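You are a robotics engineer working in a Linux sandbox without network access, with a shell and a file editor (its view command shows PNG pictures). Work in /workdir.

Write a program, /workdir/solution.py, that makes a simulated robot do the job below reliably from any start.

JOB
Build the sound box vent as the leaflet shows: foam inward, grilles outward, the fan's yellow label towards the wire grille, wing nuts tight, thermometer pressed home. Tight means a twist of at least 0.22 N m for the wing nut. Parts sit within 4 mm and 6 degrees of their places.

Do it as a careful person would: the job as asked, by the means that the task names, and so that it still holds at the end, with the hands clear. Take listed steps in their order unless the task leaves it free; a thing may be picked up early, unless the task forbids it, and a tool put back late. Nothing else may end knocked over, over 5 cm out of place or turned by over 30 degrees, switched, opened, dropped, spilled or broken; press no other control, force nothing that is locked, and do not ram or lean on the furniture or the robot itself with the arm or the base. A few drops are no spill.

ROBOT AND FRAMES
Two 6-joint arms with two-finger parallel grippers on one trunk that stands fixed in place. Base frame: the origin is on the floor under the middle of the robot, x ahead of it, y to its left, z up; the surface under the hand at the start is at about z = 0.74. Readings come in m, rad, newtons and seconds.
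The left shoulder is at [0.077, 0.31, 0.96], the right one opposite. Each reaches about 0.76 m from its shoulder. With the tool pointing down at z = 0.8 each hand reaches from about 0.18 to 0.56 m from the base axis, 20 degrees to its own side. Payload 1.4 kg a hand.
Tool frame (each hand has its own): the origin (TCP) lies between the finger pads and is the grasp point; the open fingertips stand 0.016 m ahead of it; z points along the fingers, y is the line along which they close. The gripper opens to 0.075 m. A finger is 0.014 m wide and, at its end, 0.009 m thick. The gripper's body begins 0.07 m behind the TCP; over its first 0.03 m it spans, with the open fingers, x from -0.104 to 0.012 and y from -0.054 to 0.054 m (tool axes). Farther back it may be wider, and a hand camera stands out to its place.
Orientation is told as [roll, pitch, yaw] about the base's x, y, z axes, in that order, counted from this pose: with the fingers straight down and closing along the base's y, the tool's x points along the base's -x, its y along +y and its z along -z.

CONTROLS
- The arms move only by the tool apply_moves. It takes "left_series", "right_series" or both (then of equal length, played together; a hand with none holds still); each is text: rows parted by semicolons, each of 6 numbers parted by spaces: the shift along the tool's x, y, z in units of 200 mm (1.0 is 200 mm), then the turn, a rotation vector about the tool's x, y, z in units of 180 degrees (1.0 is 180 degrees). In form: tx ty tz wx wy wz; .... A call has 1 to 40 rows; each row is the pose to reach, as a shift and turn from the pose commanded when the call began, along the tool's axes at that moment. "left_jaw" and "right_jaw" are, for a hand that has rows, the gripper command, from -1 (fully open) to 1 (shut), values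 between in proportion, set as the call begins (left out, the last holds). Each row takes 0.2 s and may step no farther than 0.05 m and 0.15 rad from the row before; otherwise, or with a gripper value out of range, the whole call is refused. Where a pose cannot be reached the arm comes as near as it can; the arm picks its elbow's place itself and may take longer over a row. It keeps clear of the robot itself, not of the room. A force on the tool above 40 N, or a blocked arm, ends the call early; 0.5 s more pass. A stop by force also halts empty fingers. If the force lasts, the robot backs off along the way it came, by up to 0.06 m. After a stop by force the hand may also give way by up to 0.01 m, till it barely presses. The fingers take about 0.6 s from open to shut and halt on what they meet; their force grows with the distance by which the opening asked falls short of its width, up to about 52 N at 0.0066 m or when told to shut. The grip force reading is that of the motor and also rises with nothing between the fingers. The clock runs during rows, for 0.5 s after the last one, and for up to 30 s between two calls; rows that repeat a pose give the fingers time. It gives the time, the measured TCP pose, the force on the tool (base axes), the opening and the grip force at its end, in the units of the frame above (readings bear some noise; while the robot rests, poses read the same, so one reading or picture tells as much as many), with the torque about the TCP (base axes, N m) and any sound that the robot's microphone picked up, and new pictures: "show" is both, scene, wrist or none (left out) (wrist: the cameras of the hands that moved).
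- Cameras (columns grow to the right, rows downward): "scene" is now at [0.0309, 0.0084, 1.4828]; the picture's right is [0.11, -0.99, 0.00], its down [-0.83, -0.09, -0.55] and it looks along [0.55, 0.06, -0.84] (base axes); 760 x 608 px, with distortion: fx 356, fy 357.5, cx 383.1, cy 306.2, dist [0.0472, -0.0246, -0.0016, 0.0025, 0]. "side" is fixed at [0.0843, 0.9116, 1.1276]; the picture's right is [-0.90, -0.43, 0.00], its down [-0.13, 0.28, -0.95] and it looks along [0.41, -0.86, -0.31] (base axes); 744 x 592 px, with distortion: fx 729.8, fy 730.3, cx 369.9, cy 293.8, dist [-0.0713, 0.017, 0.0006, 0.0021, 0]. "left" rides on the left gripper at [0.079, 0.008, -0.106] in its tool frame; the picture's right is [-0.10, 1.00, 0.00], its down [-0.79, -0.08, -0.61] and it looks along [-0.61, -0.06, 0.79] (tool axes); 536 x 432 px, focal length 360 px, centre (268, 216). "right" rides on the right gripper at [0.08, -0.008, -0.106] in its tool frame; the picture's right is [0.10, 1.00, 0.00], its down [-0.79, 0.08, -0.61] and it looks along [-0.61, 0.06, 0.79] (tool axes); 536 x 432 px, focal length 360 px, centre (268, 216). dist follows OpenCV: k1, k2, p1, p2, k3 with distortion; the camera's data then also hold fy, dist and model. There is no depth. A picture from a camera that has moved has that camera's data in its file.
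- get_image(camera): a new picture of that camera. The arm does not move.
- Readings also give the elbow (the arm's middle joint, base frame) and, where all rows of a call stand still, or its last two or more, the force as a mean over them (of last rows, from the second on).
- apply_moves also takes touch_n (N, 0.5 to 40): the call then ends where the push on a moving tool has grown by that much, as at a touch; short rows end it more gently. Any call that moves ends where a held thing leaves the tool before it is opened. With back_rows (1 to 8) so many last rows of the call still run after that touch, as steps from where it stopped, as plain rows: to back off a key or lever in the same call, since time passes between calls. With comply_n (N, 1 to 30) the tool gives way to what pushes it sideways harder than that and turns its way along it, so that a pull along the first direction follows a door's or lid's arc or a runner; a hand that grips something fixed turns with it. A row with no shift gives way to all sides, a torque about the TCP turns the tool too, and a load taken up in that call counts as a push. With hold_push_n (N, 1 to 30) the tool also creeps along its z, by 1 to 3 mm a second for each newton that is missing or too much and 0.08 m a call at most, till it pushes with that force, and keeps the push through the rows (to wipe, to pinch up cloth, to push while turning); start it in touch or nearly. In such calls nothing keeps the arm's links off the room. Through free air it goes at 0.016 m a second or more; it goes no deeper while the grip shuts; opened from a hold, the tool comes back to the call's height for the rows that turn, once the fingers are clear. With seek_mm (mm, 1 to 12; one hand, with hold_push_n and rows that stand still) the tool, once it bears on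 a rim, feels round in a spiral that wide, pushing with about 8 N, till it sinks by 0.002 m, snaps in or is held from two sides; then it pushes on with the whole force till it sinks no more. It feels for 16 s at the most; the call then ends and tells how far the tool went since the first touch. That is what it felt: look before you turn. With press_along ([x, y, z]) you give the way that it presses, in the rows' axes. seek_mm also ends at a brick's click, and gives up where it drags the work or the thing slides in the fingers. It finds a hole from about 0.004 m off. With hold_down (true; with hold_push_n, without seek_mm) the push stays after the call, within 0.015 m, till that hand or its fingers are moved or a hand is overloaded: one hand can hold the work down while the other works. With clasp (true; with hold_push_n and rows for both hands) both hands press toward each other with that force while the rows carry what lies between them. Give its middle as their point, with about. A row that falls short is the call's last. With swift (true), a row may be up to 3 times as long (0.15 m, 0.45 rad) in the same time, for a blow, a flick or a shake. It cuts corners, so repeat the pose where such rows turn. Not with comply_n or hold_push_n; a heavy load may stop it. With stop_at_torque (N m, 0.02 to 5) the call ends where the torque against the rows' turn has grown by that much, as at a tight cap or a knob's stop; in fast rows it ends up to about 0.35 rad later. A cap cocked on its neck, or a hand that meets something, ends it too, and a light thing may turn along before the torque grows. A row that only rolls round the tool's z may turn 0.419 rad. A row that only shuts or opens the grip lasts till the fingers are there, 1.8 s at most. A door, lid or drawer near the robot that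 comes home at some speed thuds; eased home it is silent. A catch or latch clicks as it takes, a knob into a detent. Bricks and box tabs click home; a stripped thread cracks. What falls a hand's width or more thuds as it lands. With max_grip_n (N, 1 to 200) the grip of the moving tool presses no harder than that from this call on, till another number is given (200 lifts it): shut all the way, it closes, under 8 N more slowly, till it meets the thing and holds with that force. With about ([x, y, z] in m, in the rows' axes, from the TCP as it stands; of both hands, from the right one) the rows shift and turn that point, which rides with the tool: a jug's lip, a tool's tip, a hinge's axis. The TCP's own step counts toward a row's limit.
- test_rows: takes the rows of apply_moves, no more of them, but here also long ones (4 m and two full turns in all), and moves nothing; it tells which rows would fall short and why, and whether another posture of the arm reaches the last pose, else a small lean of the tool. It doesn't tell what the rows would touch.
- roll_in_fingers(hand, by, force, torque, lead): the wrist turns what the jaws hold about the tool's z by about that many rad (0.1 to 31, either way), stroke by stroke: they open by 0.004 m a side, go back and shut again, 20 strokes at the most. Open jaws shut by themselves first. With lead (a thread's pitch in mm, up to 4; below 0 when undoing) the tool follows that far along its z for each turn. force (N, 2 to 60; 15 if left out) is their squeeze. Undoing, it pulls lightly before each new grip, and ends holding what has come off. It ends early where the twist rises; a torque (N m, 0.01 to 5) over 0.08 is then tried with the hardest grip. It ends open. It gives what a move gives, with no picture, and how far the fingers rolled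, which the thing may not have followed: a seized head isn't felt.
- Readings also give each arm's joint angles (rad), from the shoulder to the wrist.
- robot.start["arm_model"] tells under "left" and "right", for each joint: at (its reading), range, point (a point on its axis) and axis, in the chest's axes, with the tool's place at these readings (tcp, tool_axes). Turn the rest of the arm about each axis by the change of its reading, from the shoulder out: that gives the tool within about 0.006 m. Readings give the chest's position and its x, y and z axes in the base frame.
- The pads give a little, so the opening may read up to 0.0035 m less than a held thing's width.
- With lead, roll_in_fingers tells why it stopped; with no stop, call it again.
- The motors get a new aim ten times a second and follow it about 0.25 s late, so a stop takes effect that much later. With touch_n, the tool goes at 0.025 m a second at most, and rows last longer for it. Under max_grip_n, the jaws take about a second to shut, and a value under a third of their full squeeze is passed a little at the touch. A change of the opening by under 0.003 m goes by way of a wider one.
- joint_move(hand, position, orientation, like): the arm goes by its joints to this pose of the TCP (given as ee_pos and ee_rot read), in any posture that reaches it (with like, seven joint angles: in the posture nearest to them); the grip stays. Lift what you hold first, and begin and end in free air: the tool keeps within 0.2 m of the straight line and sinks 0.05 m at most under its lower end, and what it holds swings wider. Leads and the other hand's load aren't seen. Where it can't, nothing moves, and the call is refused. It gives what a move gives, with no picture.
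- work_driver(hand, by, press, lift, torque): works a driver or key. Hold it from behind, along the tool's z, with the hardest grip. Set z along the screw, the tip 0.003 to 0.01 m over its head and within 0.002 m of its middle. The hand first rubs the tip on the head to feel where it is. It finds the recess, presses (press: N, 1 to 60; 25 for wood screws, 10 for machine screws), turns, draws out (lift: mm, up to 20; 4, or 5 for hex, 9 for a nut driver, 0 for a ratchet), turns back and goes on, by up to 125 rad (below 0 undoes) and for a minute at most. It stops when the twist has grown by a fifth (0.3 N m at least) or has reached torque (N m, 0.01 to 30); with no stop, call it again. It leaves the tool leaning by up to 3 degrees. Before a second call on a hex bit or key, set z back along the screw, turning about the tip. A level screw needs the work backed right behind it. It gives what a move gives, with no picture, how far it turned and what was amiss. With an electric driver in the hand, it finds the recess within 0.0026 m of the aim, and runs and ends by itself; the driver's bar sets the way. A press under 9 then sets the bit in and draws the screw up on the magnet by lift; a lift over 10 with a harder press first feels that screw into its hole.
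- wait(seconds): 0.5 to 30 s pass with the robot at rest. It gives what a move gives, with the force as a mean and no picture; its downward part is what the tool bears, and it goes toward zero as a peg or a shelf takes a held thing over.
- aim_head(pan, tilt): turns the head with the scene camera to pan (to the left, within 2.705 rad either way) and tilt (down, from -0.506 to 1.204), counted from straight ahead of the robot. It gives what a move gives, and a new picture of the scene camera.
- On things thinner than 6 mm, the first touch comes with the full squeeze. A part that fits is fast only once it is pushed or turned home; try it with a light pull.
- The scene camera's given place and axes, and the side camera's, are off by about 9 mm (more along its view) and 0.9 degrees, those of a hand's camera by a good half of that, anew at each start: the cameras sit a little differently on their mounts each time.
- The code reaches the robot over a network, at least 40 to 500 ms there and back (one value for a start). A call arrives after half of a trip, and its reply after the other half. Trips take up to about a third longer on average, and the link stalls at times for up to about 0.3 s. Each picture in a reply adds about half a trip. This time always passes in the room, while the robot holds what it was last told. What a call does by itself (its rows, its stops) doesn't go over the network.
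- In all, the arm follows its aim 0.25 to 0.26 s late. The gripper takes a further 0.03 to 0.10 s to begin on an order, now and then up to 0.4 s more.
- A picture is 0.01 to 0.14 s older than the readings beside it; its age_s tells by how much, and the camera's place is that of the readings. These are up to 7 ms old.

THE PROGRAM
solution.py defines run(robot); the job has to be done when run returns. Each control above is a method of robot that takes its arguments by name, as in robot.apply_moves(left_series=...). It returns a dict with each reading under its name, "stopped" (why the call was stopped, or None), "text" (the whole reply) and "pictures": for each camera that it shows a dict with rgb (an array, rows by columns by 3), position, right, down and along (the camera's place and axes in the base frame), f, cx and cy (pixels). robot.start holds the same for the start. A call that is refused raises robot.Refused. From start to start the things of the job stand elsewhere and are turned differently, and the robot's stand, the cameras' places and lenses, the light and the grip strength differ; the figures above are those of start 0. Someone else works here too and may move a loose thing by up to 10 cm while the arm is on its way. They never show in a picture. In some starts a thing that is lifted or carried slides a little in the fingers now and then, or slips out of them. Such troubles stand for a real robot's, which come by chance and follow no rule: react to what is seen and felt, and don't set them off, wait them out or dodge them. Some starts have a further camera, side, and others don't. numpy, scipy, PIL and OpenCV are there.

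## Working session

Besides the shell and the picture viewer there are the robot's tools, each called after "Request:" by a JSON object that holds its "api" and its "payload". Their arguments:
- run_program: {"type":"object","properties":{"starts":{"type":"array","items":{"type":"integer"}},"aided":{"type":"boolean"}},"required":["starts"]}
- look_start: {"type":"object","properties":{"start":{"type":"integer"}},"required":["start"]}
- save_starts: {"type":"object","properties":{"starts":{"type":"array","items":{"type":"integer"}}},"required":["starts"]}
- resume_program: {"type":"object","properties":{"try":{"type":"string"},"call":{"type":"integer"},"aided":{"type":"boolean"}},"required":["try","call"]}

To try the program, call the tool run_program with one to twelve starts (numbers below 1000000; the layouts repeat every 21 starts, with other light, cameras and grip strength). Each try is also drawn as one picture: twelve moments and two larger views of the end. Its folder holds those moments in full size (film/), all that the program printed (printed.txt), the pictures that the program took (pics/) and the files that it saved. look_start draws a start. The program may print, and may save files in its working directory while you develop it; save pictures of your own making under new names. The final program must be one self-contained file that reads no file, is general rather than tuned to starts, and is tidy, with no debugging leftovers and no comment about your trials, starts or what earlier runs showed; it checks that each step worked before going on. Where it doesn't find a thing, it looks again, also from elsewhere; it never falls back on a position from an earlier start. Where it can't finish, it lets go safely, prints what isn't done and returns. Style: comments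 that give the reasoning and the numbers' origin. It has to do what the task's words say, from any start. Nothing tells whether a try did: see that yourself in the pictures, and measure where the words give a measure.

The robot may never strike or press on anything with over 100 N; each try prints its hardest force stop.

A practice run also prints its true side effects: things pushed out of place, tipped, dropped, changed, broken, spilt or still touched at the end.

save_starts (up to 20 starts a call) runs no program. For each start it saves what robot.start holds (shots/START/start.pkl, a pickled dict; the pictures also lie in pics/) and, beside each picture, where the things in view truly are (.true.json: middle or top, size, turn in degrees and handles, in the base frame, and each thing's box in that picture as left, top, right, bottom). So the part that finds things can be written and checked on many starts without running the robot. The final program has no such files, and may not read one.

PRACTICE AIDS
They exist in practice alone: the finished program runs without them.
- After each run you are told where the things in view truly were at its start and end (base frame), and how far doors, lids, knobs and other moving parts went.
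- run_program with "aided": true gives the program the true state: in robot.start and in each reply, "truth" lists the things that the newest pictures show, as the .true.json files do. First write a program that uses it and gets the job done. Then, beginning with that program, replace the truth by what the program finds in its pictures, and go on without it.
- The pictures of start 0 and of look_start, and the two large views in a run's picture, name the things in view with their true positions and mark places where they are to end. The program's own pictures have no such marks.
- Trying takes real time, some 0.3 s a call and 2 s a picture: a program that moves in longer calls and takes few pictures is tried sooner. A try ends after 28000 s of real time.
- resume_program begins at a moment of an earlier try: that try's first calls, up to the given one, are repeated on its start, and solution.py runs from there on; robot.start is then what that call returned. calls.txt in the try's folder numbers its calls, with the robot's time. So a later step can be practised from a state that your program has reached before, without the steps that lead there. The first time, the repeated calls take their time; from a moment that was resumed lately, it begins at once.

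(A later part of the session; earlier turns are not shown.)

```bash
cd /workdir; cat dev/k5.py; cat dev/k2.py
```

```text
# ---------------------------------------------------------------------------------------------
# Choosing grips, hands and places to regrip.

X, Y, Z = np.eye(3)
# The corners of a fingertip, in the tool's axes (mm).
TIP = np.array([[8.3, 0, 15.6], [-4.2, 0, 15.6], [-11.1, 0, 9.3]])
BEAM = Shape(box(OTHER, 30, 30, 30))
Grip = collections.namedtuple("Grip", "pose width cost skew", defaults=[0.0])


def pinch(point, across, toward, depth=0.0):
    """The tool's pose (from mm) closing along `across`, the fingers pointing along `toward`,
    with the point that far ahead of the TCP."""
    return pose((point - depth * toward) * MM, np.stack([np.cross(across, toward), across, toward], -1))


def slant(degrees, way=X):
    """Straight down, leant towards a level direction."""
    return way * math.sin(degrees * DEG) - Z * math.cos(degrees * DEG)


def tip_pinch(across, tilt, above=1.5):
    """A pinch of a small thing that stands on its origin, the fingertips that far (mm) above its base."""
    T = pinch(np.zeros(3), across, slant(tilt, np.cross(Z, across)))
    tips = carry(T, TIP * MM)
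    return pose(-tips[:2].mean(0) * [1, 1, 0] + (above * MM - tips[:, 2].min()) * Z) @ T


def heading(degrees):
    return turn(2, degrees * DEG) @ X


@functools.cache
def grips(kind, dragging=False):
    """The ways to hold a thing, in its own axes, as arrays. The cost says how little a way is liked."""
    low, high = SHAPES[kind].corners.min(0) / MM, SHAPES[kind].corners.max(0) / MM
    ways = []
    for flip, tilt in itertools.product((1, -1), range(-80, 81, 8)):
        lean = (tilt / 45) ** 2
        if kind in SEATS:
            # By an edge, deep enough for the whole pad (it ends 10 mm behind the TCP): the top, or else an end or the foot.
            y, width, end = (low[1] + high[1]) / 2, high[1] - low[1], high[0] - 11
            for x in range(-96, 97, 12) if kind == "wall" else (-end, 0, end):
                ways.append((pinch(np.array([x, y, high[2] - 12]), flip * Y, slant(tilt)), width, lean + abs(x) / (150 if kind == "wall" else 80)))
            if abs(tilt) <= 48 and tilt % 16 == 0:
                for x, z, a in [(side * end, z, -90 * side) for side in (1, -1) for z in (13, 43)] + [(0, 10, 180)]:
                    ways.append((pinch(np.array([x, y, z]), flip * Y, slant(a + tilt)), width, lean + 1))
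        if kind == "lid" and not dragging and abs(tilt) <= 48:
            ways += [(pinch(np.array([-3, 0, z]), flip * Y, slant(tilt)), 20.4, lean + (z - 28) / 5) for z in (28, 32)]
        if abs(tilt) > 40:
            continue
        if kind == "baffle":
            # Across its width, which is the only way when it lies flat.
            for z, side in itertools.product((43, 72), (-88, 0, 88)):
                ways.append((pinch(z * Z, flip * X, slant(side + tilt, Y), 8), 60, 1.5))
        if kind in ("filter", "louvre", "grille"):
            # Lying flat, these are narrow enough for the fingers only across the tab.
            ways += [(pinch(-8 * Z, flip * X, slant(side + tilt, Y), 11), 36, 2.5) for side in (-88, 88)]
        if kind == "floor":
            # By the web between a wall's slot and the board's edge.
            ways += [(pinch(y * Y + 9 * Z, flip * Y, slant(tilt)), 22.1, lean) for y in (-74, 74)]
        if kind == "lid" and dragging:
            # Leaning across the handle, one fingertip at its foot and the other over its far edge.
            for roll in range(-21, 22, 3):
                R = turn(0, roll * DEG)
                width = 20.4 * R[1, 1] + 19 * abs(R[2, 1])
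                tips = np.array([-3, 0, 10]) - np.sign(roll) * (10.2 * Y - width / 2 * R @ Y)
                ways.append((pinch(tips, flip * R @ Y, R @ slant(tilt), 15), width, 3 * lean + abs(roll) / 15))
        if kind == "buffer":
            ways += [(tip_pinch(flip * heading(a), tilt), 22, lean) for a in range(0, 180, 20)]
        if kind == "nut":
            # By the hub, the wings standing out between the fingers, and high enough to clear the buffer in the end.
            ways.append((tip_pinch(flip * Y, tilt, 3), 14, 3 * lean))
        if kind == "thermometer":
            for a in range(0, 180, 30):
                across = flip * heading(a)
                for side in (0, 88, 180, -88):
                    toward = slant(side + tilt, np.cross(Z, across))
                    ways += [(pinch(5.6 * Z, across, toward, depth), 39.5, lean / 4 + depth / 20) for depth in (4, 10)]
                    # The stem will do to fetch it by.
                    ways += [(pinch(-17 * Z, across, toward, 10), 4.9, 1.5)] * (side != 0 and tilt % 16 == 0)
                # Or the dial between face and back, the fingertips stopping short of the stem.
                if tilt % 16 == 0:
                    ways += [(pinch(5.6 * Z + 13 * across, face * Z, -turn(2, tilt * DEG) @ across, 9), 11.3, 1) for face in (1, -1)]
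    poses, widths, costs = map(np.array, zip(*ways))
    return Grip(poses, widths * MM, costs)


class Seat:
    """A place for a thing: a pose on a parent; how deep the thing sinks in after its first touch; how far
    aside (along its y) it comes down; and how far (rad) the hand must be able to turn it there."""

    def __init__(self, parent, T, depth=0.0, aside=0.0, twist=0.0, cost=0.0):
        self.parent, self.T, self.depth, self.aside, self.twist, self.cost = parent, T, depth, aside, twist, cost

    @property
    def pose(self):
        return self.parent.pose @ self.T


def opening_for(width, skew=0.0):
    return np.minimum(width + 0.014 + 0.04 * np.abs(np.sin(skew)), OPENING)


def skewed(thing, T, angle):
    """Tool poses turned on the spot: about the vertical, or about the lid's handle, since the lid has room only to tilt."""
    axis = thing.pose[:3, 0] if thing.name == "lid" else Z
    return pose(T[..., :3, 3], Rotation.from_rotvec(angle * axis).as_matrix() @ T[..., :3, :3])


def hover(shape, T, obstacles):
    """How far a thing must rise from T to be 12 mm above whatever stands within 20 mm of it."""
    heights = np.arange(0.012, 0.2, 0.004)
    room = clearance(boxes([(up(heights) @ T, shape)]), obstacles, 0.02)
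    return next((h for k, h in enumerate(heights) if (room[k:] >= np.minimum(0.02, 0.0115 + heights[k:] - h)).all()), 0.2)


def rise(thing, T, tool):
    """How far the tool must rise for its fingertips to be 15 mm above the thing at T (the floor's studs aside)."""
    corners = thing.shape.corners[:8 if thing.name == "floor" else None]
    return np.maximum(carry(T, corners)[..., 2].max(-1)[..., None] + 0.031 - tool[..., 2, 3], 0.02)


def strain(room):
    """The cost of a posture by the room (rad) it leaves to the joints' ends, which corrections will need."""
    safe = np.maximum(room, 0.01)
    return np.where(room > 0.01, (0.035 / safe) ** 2 + 0.02 / safe, np.inf)


class Planner:
    """Finds the hand, the grip and the stops on the way that bring a thing to one of its goals."""

    def __init__(self, room, thing, holder=None, dragging=False, variety=0.0):
        self.room, self.thing, self.holder, self.dragging = room, thing, holder, dragging
        self.arms, self.around = list(room.rig.arms.values()), room.obstacles([thing])
        ways = grips(thing.name, dragging)
        ways = ways.pose, ways.width, ways.cost + variety * room.world.random.uniform(size=len(ways.cost))
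        if holder:
            ways = (np.concatenate([[v], rest]) for v, rest in zip((inv(thing.pose) @ holder.pose, holder.width, 0), ways))
        self.ways, self.skews = Grip(*ways), {}

    def widen(self):
        """For a thing that lies awkwardly, add the best few of many grips that are strewn about the usual ones."""
        usual, random, count = self.ways, self.room.world.random, 12000
        k = random.integers(len(usual.cost), size=count)
        poses = usual.pose[k] @ nudge(random.uniform(-1, 1, (count, 6)) * [0.012, 0, 0.01, 0, 9 * DEG, 0])
        # The thing must have its full width between the pads at a point 8 mm from their ends.
        pads = poses[:, :3, 3] + 0.0075 * poses[:, :3, 2] + np.array([[[1]], [[-1]]]) * poses[:, :3, 1] * (usual.width[k, None] / 2 - 0.001)
        tools = self.thing.pose @ poses
        near = np.max([arm.solve(skewed(self.thing, tools, a))[1] for arm in self.arms for a in (-0.4, 0, 0.4)], 0) > 0.01
        ok = np.flatnonzero((self.thing.shape.distance(pads) < 0).all(0) & near & (tools[:, 2, 2] < 0))[:500]
        self.ways = Grip(poses[ok], usual.width[k[ok]], np.minimum(usual.cost[k[ok]], 2) + 2)
        cost = np.min([self.costs(arm, None, True) for arm in self.arms], 0) if len(ok) else np.zeros(0)
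        best = np.argsort(cost)[:min(60, np.isfinite(cost).sum())]
        self.ways = Grip(*(np.concatenate([old, new[best]]) for old, new in zip(usual[:3], self.ways)))
        return self

    def grip(self, number, arm=None):
        return Grip(*(v[number] for v in self.ways[:3]), self.skews[arm][number] if arm in self.skews else 0.0)

    def costs(self, arm, seat, exact):
        """The cost of each grip at a seat (None: where the thing is), by reach and (exact) by clearance.
        A thing that stands free may be taken askew, since the closing pads turn it square."""
        if seat or self.thing.parent or self.dragging or self.thing.name == "buffer":
            return self.square_costs(arm, seat, exact)
        angles = np.array([0, 12, -12, 24, -24, 36, -36][:3 if abs(self.thing.pose[2, 2]) < 0.9 else None]) * DEG / (1 + 2 * (self.thing.name == "lid"))
        cost = np.array([self.square_costs(arm, None, exact, a) + 5 * abs(a) + 0.7 * bool(a) for a in angles])
        self.skews[arm] = angles[cost.argmin(0)]
        return cost.min(0)

    def square_costs(self, arm, seat, exact, skew=0.0):
        thing, ways = self.thing, self.ways
        present = (np.arange(len(ways.cost)) == 0) & bool(self.holder)
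        if self.holder and not seat:
            return np.where(present & (arm is self.holder), 0, np.inf)
        place = seat.pose if seat else thing.pose
        tools = skewed(thing, place @ ways.pose, skew)
        lift = rise(thing, place, tools)
        (low, room), (high, more) = arm.solve(tools), arm.solve(up(lift) @ tools)
        room, fine = np.minimum(room, more), 0.0
        if exact and not self.dragging:
            # Clear of all around it: a must on the way down to a seat, and welcome on the way up.
            top, more = arm.solve(up(np.maximum(lift, hover(thing.shape, place, self.around))) @ tools)
            high = np.where(more[:, None] > 0.01, top, high)
            room, fine = (np.minimum(room, more), 0.0) if seat else (room, 2.0 * (more <= 0.01))
        if seat and seat.depth:
            # A leaning hand aims less well, and its camera sees less of the place.
            fine += 25 * (1 + tools[:, 2, 2]) ** 2
        if seat and seat.twist:
            turned = place @ pose(R=turn(2, np.linspace(0, seat.twist, 7)))[:, None] @ ways.pose
            room = np.minimum(room, arm.solve(turned)[1].min(0))
        cost = np.where((tools[:, 2, 2] < 0.1) & ~(present & (arm is not self.holder)), strain(room) + fine, np.inf)
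        ok = np.flatnonzero(np.isfinite(cost))
        if exact and len(ok):
            opening = opening_for(ways.width[ok], skew)
            spare = np.min([clearance(arm.boxes(q[ok], opening), self.around, 0.02) for q in (low, (low + high) / 2, high)], 0)
            if not self.dragging:
                own = clearance(arm.boxes(low[ok], opening), boxes([(place, thing.shape)]), 0.02)
                spare = np.where((own > 0.001 * bool(skew)) | present[ok], spare, -1)
            if skew and thing.name != "lid":
                swung = clearance(boxes([(np.vstack([[place], tools[ok] @ inv(ways.pose[ok])]) + up(0.006) - up(0), thing.shape)]), self.around)
                spare = np.where(swung[1:] > min(swung[0] - 0.004, 0.002), spare, -1)
            cost[ok] += np.where(spare > 0, 0.003 / (np.abs(spare) + 0.001), np.inf)
            if not seat:
                # From above the thing, the hand's camera should see it past its neighbours.
                eye = (up(lift) @ tools @ arm.camera.read)[ok, :3, 3]
                beam = [(pose(eye + part * (tools[ok, :3, 3] - eye)), BEAM) for part in (0.15, 0.3, 0.45)]
                cost[ok] += 4 * (clearance(boxes(beam), self.around, 0.005) < 0)
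        return cost

    def leg(self, goals, rests=(), dearest=1e3):
        """The first leg (arm, grip, seat) of the cheapest way, putting the thing down on the rests to regrip
        where need be. Clearance, which takes long, is reckoned only for the places that the best way uses."""
        seats = [None, *goals, *rests]
        fees = np.array([np.inf] + [seat.cost for seat in seats[1:]])
        # Until it is reckoned, clearance is taken to cost as much as a gap of 2 mm.
        cost = np.array([[self.costs(arm, seat, False) + 1 for seat in seats] for arm in self.arms])
        checked = set()
        while True:
            to_go = np.where(np.arange(len(seats)) <= len(goals), 0, np.inf)
            for _ in range(3):
                arriving = cost + (to_go + fees)[:, None]
                total = cost + (arriving.min(1) + self.ways.cost + 2)[:, None]
                to_go = np.minimum(to_go, total.min((0, 2)))
            if total[:, 0].min() > dearest:
                return None
            legs, at = [], 0
            while not 0 < at <= len(goals):
                a, g = np.unravel_index(total[:, at].argmin(), total[:, at].shape)
                legs.append((a, g, at, at := arriving[a, :, g].argmin()))
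            unchecked = {(a, p) for a, _, *ends in legs for p in ends} - checked
            if not unchecked:
                a, g, _, p = legs[0]
                say("  plan", self.thing.name, [(self.arms[a].name, self.ways.pose[g, :3, 3] * 1e3, self.ways.pose[g, :3, 2], seats[p].parent.name + "%.0f,%.0f,%.0f" % (*seats[p].pose[:2, 3] * 1e3, yaw_of(seats[p].pose) / DEG)) for a, g, _, p in legs], total[:, 0].min(), len(checked), self.grip(g, self.arms[a]).skew / DEG)
                return self.arms[a], self.grip(g, self.arms[a]), seats[p]
            for a, p in unchecked:
                cost[a, p] = self.costs(self.arms[a], seats[p], True)
            checked |= unchecked

    def meeting(self, goals):
        """A hand-over on the way to a goal: the giver and its grip, the taker and its grip, and the thing's pose in the air."""
        arms, ways, random = self.arms, self.ways, self.room.world.random
        first = np.array([self.costs(arm, None, True) for arm in arms]) + ways.cost
        last = np.min([[self.costs(arm, seat, True) for arm in arms] for seat in goals], 0) + ways.cost
        pairs = []
        for a, g in np.argwhere(first < np.sort(first.ravel())[min(60, first.size - 1)]):
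            h = np.flatnonzero(np.isfinite(last[1 - a]))
            giving = boxes(arms[a].parts(ways.pose[g], opening_for(ways.width[g])))
            spare = np.min([clearance(boxes(arms[1 - a].parts(ways.pose[h] @ up(-back), opening_for(ways.width[h]))), giving, 0.02)
                            for back in (0, 0.02)], 0)
            pairs += [(first[a, g] + last[1 - a, k] + 0.01 / s, a, g, k) for k, s in zip(h, spare) if s > 0.003]
        airs = pose(random.uniform([0.27, -0.15, 0.9], [0.45, 0.15, 1.1], (6000, 3)), Rotation.random(6000, random).as_matrix())
        for _, a, g, h in sorted(pairs)[:40]:
            (q, room), (p, more) = [arm.solve(airs @ ways.pose[k] @ up(np.array([[0], [-0.06]]))) for arm, k in ((arms[a], g), (arms[1 - a], h))]
            room = np.minimum(room, more).min(0)
            for k in np.argsort(-room)[:12]:
                giving, taking = arms[a].boxes(q[:1, k], ways.width[g]), arms[1 - a].boxes(p[:, k], opening_for(ways.width[h]))
                if room[k] > 0.15 and min(clearance(both, self.around).min() for both in (giving, taking)) > 0.03 \
                        and (clearance(taking, (giving[0][0], giving[1])) > [0.002, 0.025]).all():
                    say("  meeting", arms[a].name, ways.pose[g, :3, 1:3].T, ways.pose[h, :3, 1:3].T, airs[k, :3, 3] * 1e3, room[k], q[0, k] / DEG, p[0, k] / DEG)
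                    return arms[a], self.grip(g, arms[a]), arms[1 - a], self.grip(h), airs[k]
        return None


# ---------------------------------------------------------------------------------------------
# The kit, measured from pictures (mm). A panel's origin is the middle of its shoulder, with x along it,
# z up and its marked side (grille, foam or label) towards +y; so a seated panel's origin lies on its board.

TABLE_Z = 0.74
TALL, TAB, LID = 85, 11, 9
STUDS = [(x, y) for x in (-138, 138) for y in (-73, 73)]
STUD_TOP = 116


def slot(x, y, long, wide, across=False):
    a, b = (wide, long) if across else (long, wide)
    return box(SLOT, (x - a / 2, x + a / 2), (y - b / 2, y + b / 2), (-1, 0.02))


def panel(material, length, tab, *faces, tall=TALL):
    return Shape(box(material, length, 12, (0, tall)), box(material, tab, 12, (-TAB, 0)), *faces)


def wing(side):
    outline = [(5, 3), (5, 8.6), (9.6, 17.2), (16.8, 17.2), (18.7, 12.2), (15.1, 5.3), (9, 3)]
    return CHROME, np.array([[side * x, y, z] for x, z in outline for y in (-1.8, 1.8)], float)


# Where the leaflet puts each panel on the floor: x, y (mm) and the way its marked side faces (degrees of yaw).
SEATS = {"baffle": [(-52, 14, 90), (-2, -14, 90), (48, 14, 90)], "fan": [(98, 0, -90)], "filter": [(-100, 0, 90)],
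         "louvre": [(-140, 0, 90)], "grille": [(140, 0, -90)], "wall": [(0, 56, 180), (0, -56, 0)]}
# How the kit comes on its rack, whose shallow slots hold it 2 mm high, and on its tray.
RACKED = {"filter": [(0, 0, 0, 2)], "louvre": [(-118, 0, 180, 2)], "grille": [(118, 0, 180, 2)],
          "wall": [(0, 115, 0, 2), (0, 170, 0, 2)]}
RACK_BAFFLES = [(x, 57.3, 0, 2) for x in (-105.7, 0, 105.7)]
ON_TRAY = {kind: [(x, y, 0) for y in (82.5, 27.5, -27.5, -82.5)] for kind, x in (("buffer", -75), ("nut", -15))}
PROBE_HOLE = (72, 0)

SHAPES = {
    "floor": Shape(box(WOOD, 320, 170, (-18, 0)), slot(98, 0, 82, 27.3, True),
                   *[slot(x, y, 121.3, 13.8) for x, y, _ in SEATS["wall"]],
                   *[slot(x, y, 37.6, 13.6, True) for kind in ("baffle", "filter", "louvre", "grille") for x, y, _ in SEATS[kind]],
                   *[rod(METAL, 5.7, (0, STUD_TOP - 0.5), at, sides=8) for at in STUDS]),
    "lid": Shape(box(WOOD, 320.5, 170.5, (0.5, LID)), box(WOOD, (-49.5, 34.5), 20.4, (LID, 29)),
                 *[rod(HOLE, 8.2, (8, LID + 0.02), at, sides=8) for at in STUDS], rod(HOLE, 5.6, (8, LID + 0.02), PROBE_HOLE, sides=8)),
    "rack": Shape(box(WOOD, 332.5, (-25, 197), (-18, 0)), *[slot(x, y, 37.6, 13.6) for x, y, *_ in RACK_BAFFLES]),
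    "tray": Shape(box(WOOD, 241, 231, (-37, 0))),
    "baffle": panel(WOOD, 60, 36, *[box(DARK, 58, (6 * side, 10.5 * side), (1, 82.3)) for side in (1, -1)], tall=84.3),
    "filter": panel(BLUE, 88, 36),
    "louvre": panel(WOOD, 88, 36, rod(METAL, 74, (6, 9), (0, 42), 1), rod(OTHER, 63, (-6.02, -5), (0, 42), 1)),
    "grille": panel(WOOD, 88, 36, rod(OTHER, 72, (6, 9), (0, 42), 1), rod(OTHER, 63, (-6.02, -5), (0, 42), 1)),
    "wall": panel(WOOD, 292, 120, box(DARK, 286, (6, 10.4), (0.5, 83))),
    "fan": Shape(box(DARK, 79.8, 24.9, (-12, 67.8)), rod(YELLOW, 32, (11, 12.47), (0, 28), 1)),
    "buffer": Shape(rod(DARK, 22, (0, 8))),
    "nut": Shape(rod(CHROME, 14, (0, 9), sides=12), wing(1), wing(-1)),
    "thermometer": Shape(rod(CHROME, 39.5, (0, 11.3), sides=20), rod(DIAL, 37, (10.5, 11.32)), rod(CHROME, 4.9, (-30, 0), sides=8)),
    "leaflet": Shape(box(PAPER, 4, 414, (0, 302))),
}
LEAFLET_LEAN = 26.6 * DEG


def place(x, y, yaw=0, z=0):
    return flat_pose(x * MM, y * MM, z * MM, yaw * DEG)
```

```bash
cd /workdir; cat tmp/sl.sh; grep -n "STEP\|step" runs/033_start234/out.txt | head -50; grep -n "STEP\|step" runs/033_start239/out.txt | head -50
```

```text
#!/bin/bash
# sl.sh run from to [grep -v pattern]
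awk "/== step $2 /{f=1} /== step $3 /{f=0} f" /workdir/runs/$1/out.txt | sed 's/) ([-0-9. e]*)/)/' | tr '\n' '~' | sed 's/~      @/ @/g' | tr '~' '\n' | sed 's/^ *//' | grep -v "${4:-zzzz}" | cut -c1-${W:-130}
1:== step 0  call 0 cpu 1.13 t 0
12:== step 1  call 4 cpu 41.37 t 7.20
21:== step 2  call 13 cpu 47.51 t 68.20
22:== step 3 (baffle 2) call 13 cpu 47.51 t 68.20
44:== step 4 (baffle 1) call 34 cpu 57.55 t 119.80
66:== step 5 (baffle 0) call 56 cpu 66.95 t 174.60
89:== step 6 (fan 0) call 81 cpu 76.64 t 229.30
110:== step 7 (filter 0) call 105 cpu 86.27 t 289.20
129:== step 8 (louvre 0) call 127 cpu 91.26 t 337.80
249:== step 9 (grille 0) call 263 cpu 134.76 t 648.10
270:== step 10 (0) call 285 cpu 138.92 t 692.90
306:== step 11 (1) call 323 cpu 147.15 t 780.40
350:== step 12  call 370 cpu 162.99 t 882.50
399:== step 13 (0) call 417 cpu 182.12 t 998.60
464:== step 14 (1) call 505 cpu 197.06 t 1185.20
483:== step 15 (2) call 529 cpu 201.32 t 1245.90
502:== step 16 (3) call 552 cpu 204.98 t 1302.80
540:== step 17 (0) call 600 cpu 216.62 t 1403.70
617:== step 18 (1) call 695 cpu 229.59 t 1654.90
653:== step 19 (2) call 737 cpu 234.98 t 1784.30
711:== step 20 (3) call 807 cpu 248.41 t 1977.00
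778:    try: step()
790:== step 21 (3) call 862 cpu 352.70 t 2208.30
793:    try: step()
800:== step 22 (2) call 862 cpu 352.70 t 2208.30
831:== step 23 (1) call 894 cpu 355.81 t 2295.30
898:== step 24 (0) call 971 cpu 365.67 t 2461.40
950:== step 25 (3) call 1025 cpu 372.41 t 2580.40
953:    try: step()
1:== step 0  call 0 cpu 1.15 t 0
12:== step 1  call 4 cpu 42.30 t 6.10
21:== step 2  call 13 cpu 49.30 t 64.50
31:== step 3 (baffle 2) call 28 cpu 54.17 t 100.70
53:== step 4 (baffle 1) call 51 cpu 65.92 t 159.20
76:== step 5 (baffle 0) call 78 cpu 76.78 t 220.40
113:== step 6 (fan 0) call 118 cpu 93.64 t 308.30
134:== step 7 (filter 0) call 141 cpu 102.91 t 364.10
195:== step 8 (louvre 0) call 210 cpu 120.17 t 509.30
240:== step 9 (grille 0) call 259 cpu 137.95 t 617.10
260:== step 10 (0) call 281 cpu 144.29 t 672.50
319:== step 11 (1) call 343 cpu 160.67 t 805.80
374:== step 12  call 405 cpu 180.53 t 952.90
428:== step 13 (0) call 452 cpu 205.73 t 1070.50
461:== step 14 (1) call 495 cpu 214.69 t 1161.80
480:== step 15 (2) call 519 cpu 219.27 t 1209.00
499:== step 16 (3) call 543 cpu 222.80 t 1255.50
531:== step 17 (0) call 583 cpu 231.20 t 1340.80
570:== step 18 (1) call 627 cpu 237.20 t 1466.20
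648:== step 19 (2) call 671 cpu 297.65 t 1621.80
685:== step 20 (3) call 713 cpu 303.04 t 1739.40
845:    if s.t > s.cap: raise RuntimeError('step takes too long')
847:RuntimeError: step takes too long
849:== step 21 (3) call 839 cpu 422.46 t 2170.20
852:    try: step()
```

```bash
cd /workdir; cat dev/xlog.py; cat dev/lib.py; cat dev/k0.py
```

```text
# ---- development only ----
import pickle, time, traceback, io, zlib, types, os
np.set_printoptions(suppress=True, linewidth=250, precision=2)
def _f(x):
    if isinstance(x, (float, np.floating)): return '%.4g' % x if abs(x) < .1 else '%.2f' % x
    if isinstance(x, np.ndarray): return '[' + ' '.join('%.1f' % v for v in x.ravel()) + ']'
    if isinstance(x, (tuple, list)): return '(' + ' '.join(map(_f, x)) + ')'
    return str(x)
def say(*a):
    with open('out.txt', 'a') as f: print(*map(_f, a), file=f)
class Logged:
    def __init__(s, robot, n=0):
        s.r = robot; s.start = robot.start; s.Refused = robot.Refused; s.n = n; s.cap = 1e9; s.truth = {}; s.log = []; s.note(robot.start)
    def note(s, o):
        s.t = o.get('t', getattr(s, '__dict__').get('t', 0))
        if 'truth' in o and o.get('pictures'): s.truth = o['truth']
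    def __getattr__(s, name):
        def f(**k):
            if s.t > s.cap: raise RuntimeError('step takes too long')
            s.n += 1; o = getattr(s.r, name)(**k); s.note(o)
            s.log.append((s.n, name, k, {a: b for a, b in o.items() if a != 'pictures'}))
            if o.get('pictures'): s.pic = o['pictures']
            for key in o:
                if 'reach' in key or 'sound' in key or 'heard' in key or key == 'stopped' and o[key]: say('   !!', s.n, key, str(o[key])[:150])
            return o
        return f
_known = lambda: {**{'shape ' + k: v for k, v in SHAPES.items()}, **{k: v for k, v in globals().items() if isinstance(v, type) and v.__module__ == Rig.__module__}}
def dumps(job):
    ids = {id(v): k for k, v in _known().items()}; ids[id(job.rig.robot)] = 'robot'
    class P(pickle.Pickler):
        def persistent_id(s, o): return ids.get(id(o))
    b = io.BytesIO(); P(b).dump(job); return zlib.compress(b.getvalue(), 1)
def loads(b, robot=None):
    known = _known(); known['robot'] = robot or 'robot'
    class U(pickle.Unpickler):
        def persistent_load(s, k): return known[k]
    return U(io.BytesIO(zlib.decompress(b))).load()
def snap(job, picture, thing=None):
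    R = job.rig.robot; cam = [k for k, a in job.arms.items() if a.camera is picture.camera] or ['scene']
    open('snap_%03d.pkl' % R.n, 'wb').write(pickle.dumps((cam[0], {k: cv2.imencode('.png', v)[1] if k == 'rgb' else v for k, v in R.pic[cam[0]].items()}, dumps(job))))
    say('      @%d' % R.n) if thing is None else None
NAMES = dict(floor='vent floor', lid='vent lid', baffle='foam baffle', fan='cooling fan', filter='blue dust filter', louvre='louvre panel', grille='wire grille panel', wall='side wall', buffer='rubber buffer', nut='wing nut', thermometer='thermometer')
def tell(job, thing):
    tr = [t for t in job.rig.robot.truth if NAMES[thing.name] in t['name']]
    if tr:
        c = carry(thing.pose, thing.shape.centre); t = min(tr, key=lambda t: np.linalg.norm(t['centre'] - c))
        say('   truth', thing.name, np.array(t['centre']) * 1e3, t['yaw'], t['tilt'], 'belief off', (c - t['centre']) * 1e3)
STEP_CAP = 420
def wanted(job, k):
    if MODE == 'full': return True
    if k in (3, 4, 5):
        bs = [b for b in job.room.things['baffle'] if b not in job.seated]
        if any(b.pose[2, 2] < .5 or middle(b)[0] > .74 for b in bs): return True
    if k == 6 and job.room.things['fan'][0].pose[2, 2] < .5: return True
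    return k in MODE
def run(robot):
    fails = 0
    R = Logged(robot); job = Job(R)
    try:
        S = job.steps()
        for k in (range(len(S)) if MODE == 'full' else sorted(range(len(S)), key=lambda k: MODE.index(k) if k in MODE and k > 12 else k - 100)):
            step = S[k][1]
            if k and not wanted(job, k): continue
            say('== step', k, getattr(step, 'args', ''), 'call', R.n, 'cpu', time.process_time(), 't', R.t)
            R.cap = min(R.t + (STEP_CAP if MODE == "full" else 270), 2900)
            try: step()
            except Exception as e:
                say('FAILED', k, traceback.format_exc()[-700:]); fails += 1
                if fails >= 3 or MODE != "full" or k in (0, 1, 2, 10, 11, 12): break
                R.cap = R.t + 100; job.give_up()
        R.cap = 1e9; job.give_up()
        say('== end call', R.n, 't', R.t)
    except Exception:
        say(traceback.format_exc())
    finally:
        pickle.dump(R.log, open('log.pkl', 'wb'))
# loads the pieces into one namespace, plus drawing helpers
import os,pickle,json,glob,sys
for _k in sorted(glob.glob('/workdir/dev/k[0-9].py')): exec(compile(open(_k).read(),_k,'exec'))
np.set_printoptions(suppress=True,linewidth=170,precision=3)
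def cam_pose(p): 
    R=np.stack([p['right'],p['down'],p['along']],1); u,_,v=np.linalg.svd(R); return pose(p['position'],u@v)
def read_pose(o,h): return pose(o[h+'_ee_pos'],Rotation.from_euler('xyz',o[h+'_ee_rot']).as_matrix()@DOWN)
def draw(world,pic,things,sc=2,rot=None,col=(0,255,255),im=None):
    if im is None: im=cv2.resize(np.clip(pic.rgb,0,255).astype(np.uint8)[...,::-1],None,fx=sc,fy=sc,interpolation=cv2.INTER_CUBIC)
    s=world.outline(pic,things,3)
    for p in s['pixel']:
        x,y=((p+.5)*sc-.5).round().astype(int); im[y,x]=col
        if sc>=2: im[y,min(x+1,im.shape[1]-1)]=col
    return im
def sheet(ims,cols,out):
    H=max(i.shape[0] for i in ims);W=max(i.shape[1] for i in ims); rows=(len(ims)+cols-1)//cols
    o=np.zeros((rows*H,min(cols,len(ims))*W,3),np.uint8)
    for k,i in enumerate(ims): o[k//cols*H:k//cols*H+i.shape[0],k%cols*W:k%cols*W+i.shape[1]]=i
    cv2.imwrite(out,o)
def flip(im): return im[::-1,::-1].copy()
def bundle(views,builders,par,free,rounds=3,prior=3.,first_tries=100,verbose=True):
    """views: list of (world,pic,things); builders: {node name: f(par)->list of solids}"""
    free=list(free); par=dict(par); p0=np.array([par[k] for k in free],float)
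    covs=[v[0].cov.copy() for v in views]; T0=[[n.T.copy() for n in v[0].nodes] for v in views]
    for it in range(rounds):
        shapes={k:Shape(*f(par)) for k,f in builders.items()}
        dC={}
        for k,f in builders.items():
            base=np.vstack([c for _,c in f(par)]); dC[k]=np.stack([(np.vstack([c for _,c in f({**par,p:par[p]+.01})])-base)*100*MM for p in free],-1)
        H=np.eye(len(free))/prior**2; g=-(np.array([par[k] for k in free])-p0)/prior**2; qs=[];rs=[]
        for (w,pic,things),cov,Ts in zip(views,covs,T0):
            for n in w.nodes:
                if n.name in shapes: n.shape=shapes[n.name]
            w.cov=cov.copy() if it==0 else cov*1.0
            q=fit(w,pic,things,tries=first_tries if it==0 else 1,spacing=5); qs.append(q)
            if q<=0: continue
            s=dict(w.last); s['pixel']=pic.project(s['X'])
            push=np.stack([((pic.project(s["X"]+1e-5*e)-s["pixel"])*s["across"]).sum(1) for e in np.eye(3)],1)*1e5
            Jp=np.zeros((len(push),len(free)))
            for num in np.unique(s['owner']):
                n=w.nodes[num]
                if n.name not in shapes: continue
                m=s['owner']==num; X=carry(inv(n.pose),s['X'][m]); e=n.shape.edges; d=e[:,1]-e[:,0]
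                t=np.clip(((X[:,None]-e[:,0])*d).sum(2)/(d*d).sum(1),0,1); k=np.linalg.norm(X[:,None]-e[:,0]-t[...,None]*d,axis=2).argmin(1); t=t[np.arange(len(X)),k]
                i=[np.linalg.norm(e[k,j][:,None]-n.shape.corners,axis=2).argmin(1) for j in(0,1)]
                dX=(1-t)[:,None,None]*dC[n.name][i[0]]+t[:,None,None]*dC[n.name][i[1]]
                Jp[m]=np.einsum('ij,ijk->ik',push[m]@n.pose[:3,:3],dX)
            val,vec=np.linalg.eigh(cov); Lc=vec[:,val>1e-14]*np.sqrt(val[val>1e-14])
            A=w.slopes(pic,s)@Lc; wt=np.exp(-.5*(s['off']/1.5)**2)*(s['found']>.05)*s['length']/20/.25
            r=s['off']; Haa=(A.T*wt)@A+np.eye(A.shape[1]); Hap=(A.T*wt)@Jp; K=np.linalg.solve(Haa,Hap)
            H+=(Jp.T*wt)@Jp-Hap.T@K; g+=(Jp.T*wt)@r-K.T@((A.T*wt)@r); rs.append(np.sqrt(wt@r**2/wt.sum()))
        d=np.linalg.solve(H,g)
        for k,v in zip(free,d): par[k]+=v
        if verbose: print('round',it,'q %.3f'%np.mean(qs),'rms %.3f'%np.mean(rs),'step %.2f'%np.abs(d).max())
    sd=np.sqrt(np.diag(np.linalg.inv(H)))
    if verbose: print(', '.join('%s %.2f(%.2f)'%(k,par[k],e) for k,e in zip(free,sd)))
    return par
class Fake:
    def __init__(s,log): s.start=log[0][2]
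def say(*a): print(*[round(float(x),2) if isinstance(x,(float,np.floating)) else np.round(x,2) if isinstance(x,tuple) else x for x in a])
_say=say
exec(open('/workdir/dev/xlog.py').read()); 
def say(*a): print(*map(_f,a))
def snap(*a): pass
def rundir(r): return glob.glob('/workdir/runs/%s*'%r)[0]
def load_snap(r,n):
    d=rundir(r); cam,data,b=pickle.load(open(f'{d}/snap_{n:03d}.pkl','rb')); job=loads(b); job.world.__dict__.setdefault('casts',{})
    if 'rgb' in data: data['rgb']=cv2.imdecode(data['rgb'],1)
    else: data['rgb']=cv2.imread(sorted(glob.glob(f'{d}/pics/*.png'))[6+sorted(glob.glob(f'{d}/snap*')).index(f'{d}/snap_{n:03d}.pkl')])[...,::-1].copy()
    return job,Picture(data,job.arms[cam].camera if cam in job.arms else job.rig.head),job.arms.get(cam)
def load_state(r,n):
    job=loads(pickle.load(open(f'{rundir(r)}/state_{n:03d}.pkl','rb'))[1]); job.world.__dict__.setdefault('casts',{}); return job
def refresh(job):
    for n in job.world.nodes:
        if n.shape is not None and n.name not in SHAPES and n.shape.material.max()>=10 and not hasattr(n.shape,'ok'):
            n.shape.ok=1
            if n.name in('link','hand','camera','finger') and n.shape.material.max()==10: n.shape.material=np.where(n.shape.material==10,OTHER,n.shape.material)
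    return job
import collections
import contextlib
import functools
import itertools
import math

import cv2
import numpy as np
from scipy.spatial import ConvexHull
from scipy.spatial.transform import Rotation

DEG = math.pi / 180
DOWN = np.diag([-1.0, 1.0, -1.0])
SIDE = {"left": 1.0, "right": -1.0}


def unit(v):
    v = np.asarray(v, float)
    return v / np.maximum(np.linalg.norm(v, axis=-1, keepdims=True), 1e-12)


def turn(axis, angle):
    """Rotation matrices about a coordinate axis (0, 1, 2), for any array of angles."""
    angle = np.asarray(angle, float)
    i, j = (axis + 1) % 3, (axis + 2) % 3
    R = np.zeros(angle.shape + (3, 3))
    R[..., axis, axis] = 1
    R[..., i, i] = R[..., j, j] = np.cos(angle)
    R[..., j, i] = np.sin(angle)
    R[..., i, j] = -R[..., j, i]
    return R


def rotvec(R):
    return Rotation.from_matrix(R).as_rotvec()


def pose(p=(0, 0, 0), R=None):
    p = np.asarray(p, float)
    R = np.eye(3) if R is None else np.asarray(R, float)
    T = np.zeros(np.broadcast_shapes(p.shape[:-1], R.shape[:-2]) + (4, 4))
    T[..., :3, :3], T[..., :3, 3], T[..., 3, 3] = R, p, 1
    return T


def flat_pose(x, y, z, yaw):
    return pose(np.stack(np.broadcast_arrays(x, y, z), -1), turn(2, yaw))


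def up(height):
    return flat_pose(0, 0, height, 0)


def inv(T):
    Rt = np.swapaxes(T[..., :3, :3], -1, -2)
    return pose(-(Rt @ T[..., :3, 3:])[..., 0], Rt)


def carry(T, P):
    """Points P (n, 3) moved by the pose or poses T."""
    return np.asarray(P, float) @ np.swapaxes(T[..., :3, :3], -1, -2) + (T[..., None, :3, 3] if np.ndim(P) > 1 else T[..., :3, 3])


def nudge(d):
    """The pose for a shift d[:3] and a rotation vector d[3:]."""
    d = np.asarray(d, float)
    return pose(d[..., :3], Rotation.from_rotvec(d[..., 3:]).as_matrix())


def gap(A, B):
    """Shift and rotation vector that lead from A to B, in A's axes."""
    D = inv(A) @ B
    return np.concatenate([D[..., :3, 3], rotvec(D[..., :3, :3])], -1)


def yaw_of(T):
    return math.atan2(T[1, 0], T[0, 0])


def wrap(a, period=2 * math.pi):
    return (a + period / 2) % period - period / 2


def tool_pose(p, pitch=0.0, yaw=0.0, roll=0.0):
    return pose(p, turn(2, yaw) @ turn(1, pitch) @ turn(0, roll) @ DOWN)


# Links and joint ranges as robot.start["arm_model"] gives them. The joint vector used here is
# (azimuth, shoulder, elbow, wrist pitch, wrist roll, tool spin), with the same signs for both arms.
UPPER, FORE, FORE_BEND = 0.264, math.hypot(0.245, 0.06), math.atan2(0.06, 0.245)
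WRIST, TCP_OFFSET = 0.074, np.array([0.044, 0.0, 0.1663])
JOINT_AXES = [2, 1, 1, 1, 0, 2]
Q_LOW = np.array([-2.5, -1.535, FORE_BEND + 0.05, -1.535, -1.535, -2.059])
Q_HIGH = np.array([2.5, 2.059, 3.054, 1.535, 1.535, 2.059])


def arm_root(hand):
    return np.array([0.06, 0.3 * SIDE[hand], 0.96])


def arm_links(hand, q):
    """Each link's pose on the one before it, and the tool's on the last, for joint vectors q."""
    q = np.asarray(q, float)
    return [pose(arm_root(hand), turn(2, q[..., 0])),
            pose([0.02, 0, 0], turn(1, q[..., 1])),
            pose([0, 0, UPPER], turn(1, q[..., 2] - math.pi / 2 - FORE_BEND)),
            pose([FORE, 0, 0], turn(1, q[..., 3] - math.pi / 2 + FORE_BEND)),
            pose([0, 0, -WRIST], turn(0, q[..., 4])),
            pose([0, 0, 0], turn(2, q[..., 5])),
            pose(DOWN @ TCP_OFFSET, DOWN)]


def chain(hand, q):
    return list(itertools.accumulate(arm_links(hand, q), np.matmul))


def fk(hand, q):
    return chain(hand, q)[-1]


def ik(hand, T, offsets=0.0):
    """Joint vectors (elbow up, less the offsets) for tool poses T, and the least room to a joint's end (rad)."""
    R = T[..., :3, :3]
    w = T[..., :3, 3] - R @ TCP_OFFSET - arm_root(hand)
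    az = np.arctan2(w[..., 1], w[..., 0])
    M = turn(2, -az) @ R @ DOWN
    tilt = np.arctan2(M[..., 0, 2], M[..., 2, 2])
    roll = -np.arcsin(np.clip(M[..., 1, 2], -1, 1))
    spin = np.arctan2(M[..., 1, 0], M[..., 1, 1])
    r = np.hypot(w[..., 0], w[..., 1]) - 0.02 + WRIST * np.sin(tilt)
    h = w[..., 2] + WRIST * np.cos(tilt)
    c = (r * r + h * h - UPPER ** 2 - FORE ** 2) / (2 * UPPER * FORE)
    fold = np.arccos(np.clip(c, -1, 1))
    q2 = np.arctan2(r, h) - np.arctan2(FORE * np.sin(fold), UPPER + FORE * np.cos(fold))
    q3 = fold + FORE_BEND
    q = np.stack([az, q2, q3, tilt - q2 - q3 + math.pi, roll, spin], -1) - offsets
    room = np.minimum(q - Q_LOW, Q_HIGH - q)
    # Near full stretch the elbow's angle says little, so the length to spare counts, at a lever of 0.25 m.
    room[..., 2] = np.minimum((UPPER + FORE - 0.001 - np.hypot(r, h)) / 0.25, Q_HIGH[2] - q3)
    return q, room.min(-1)
```

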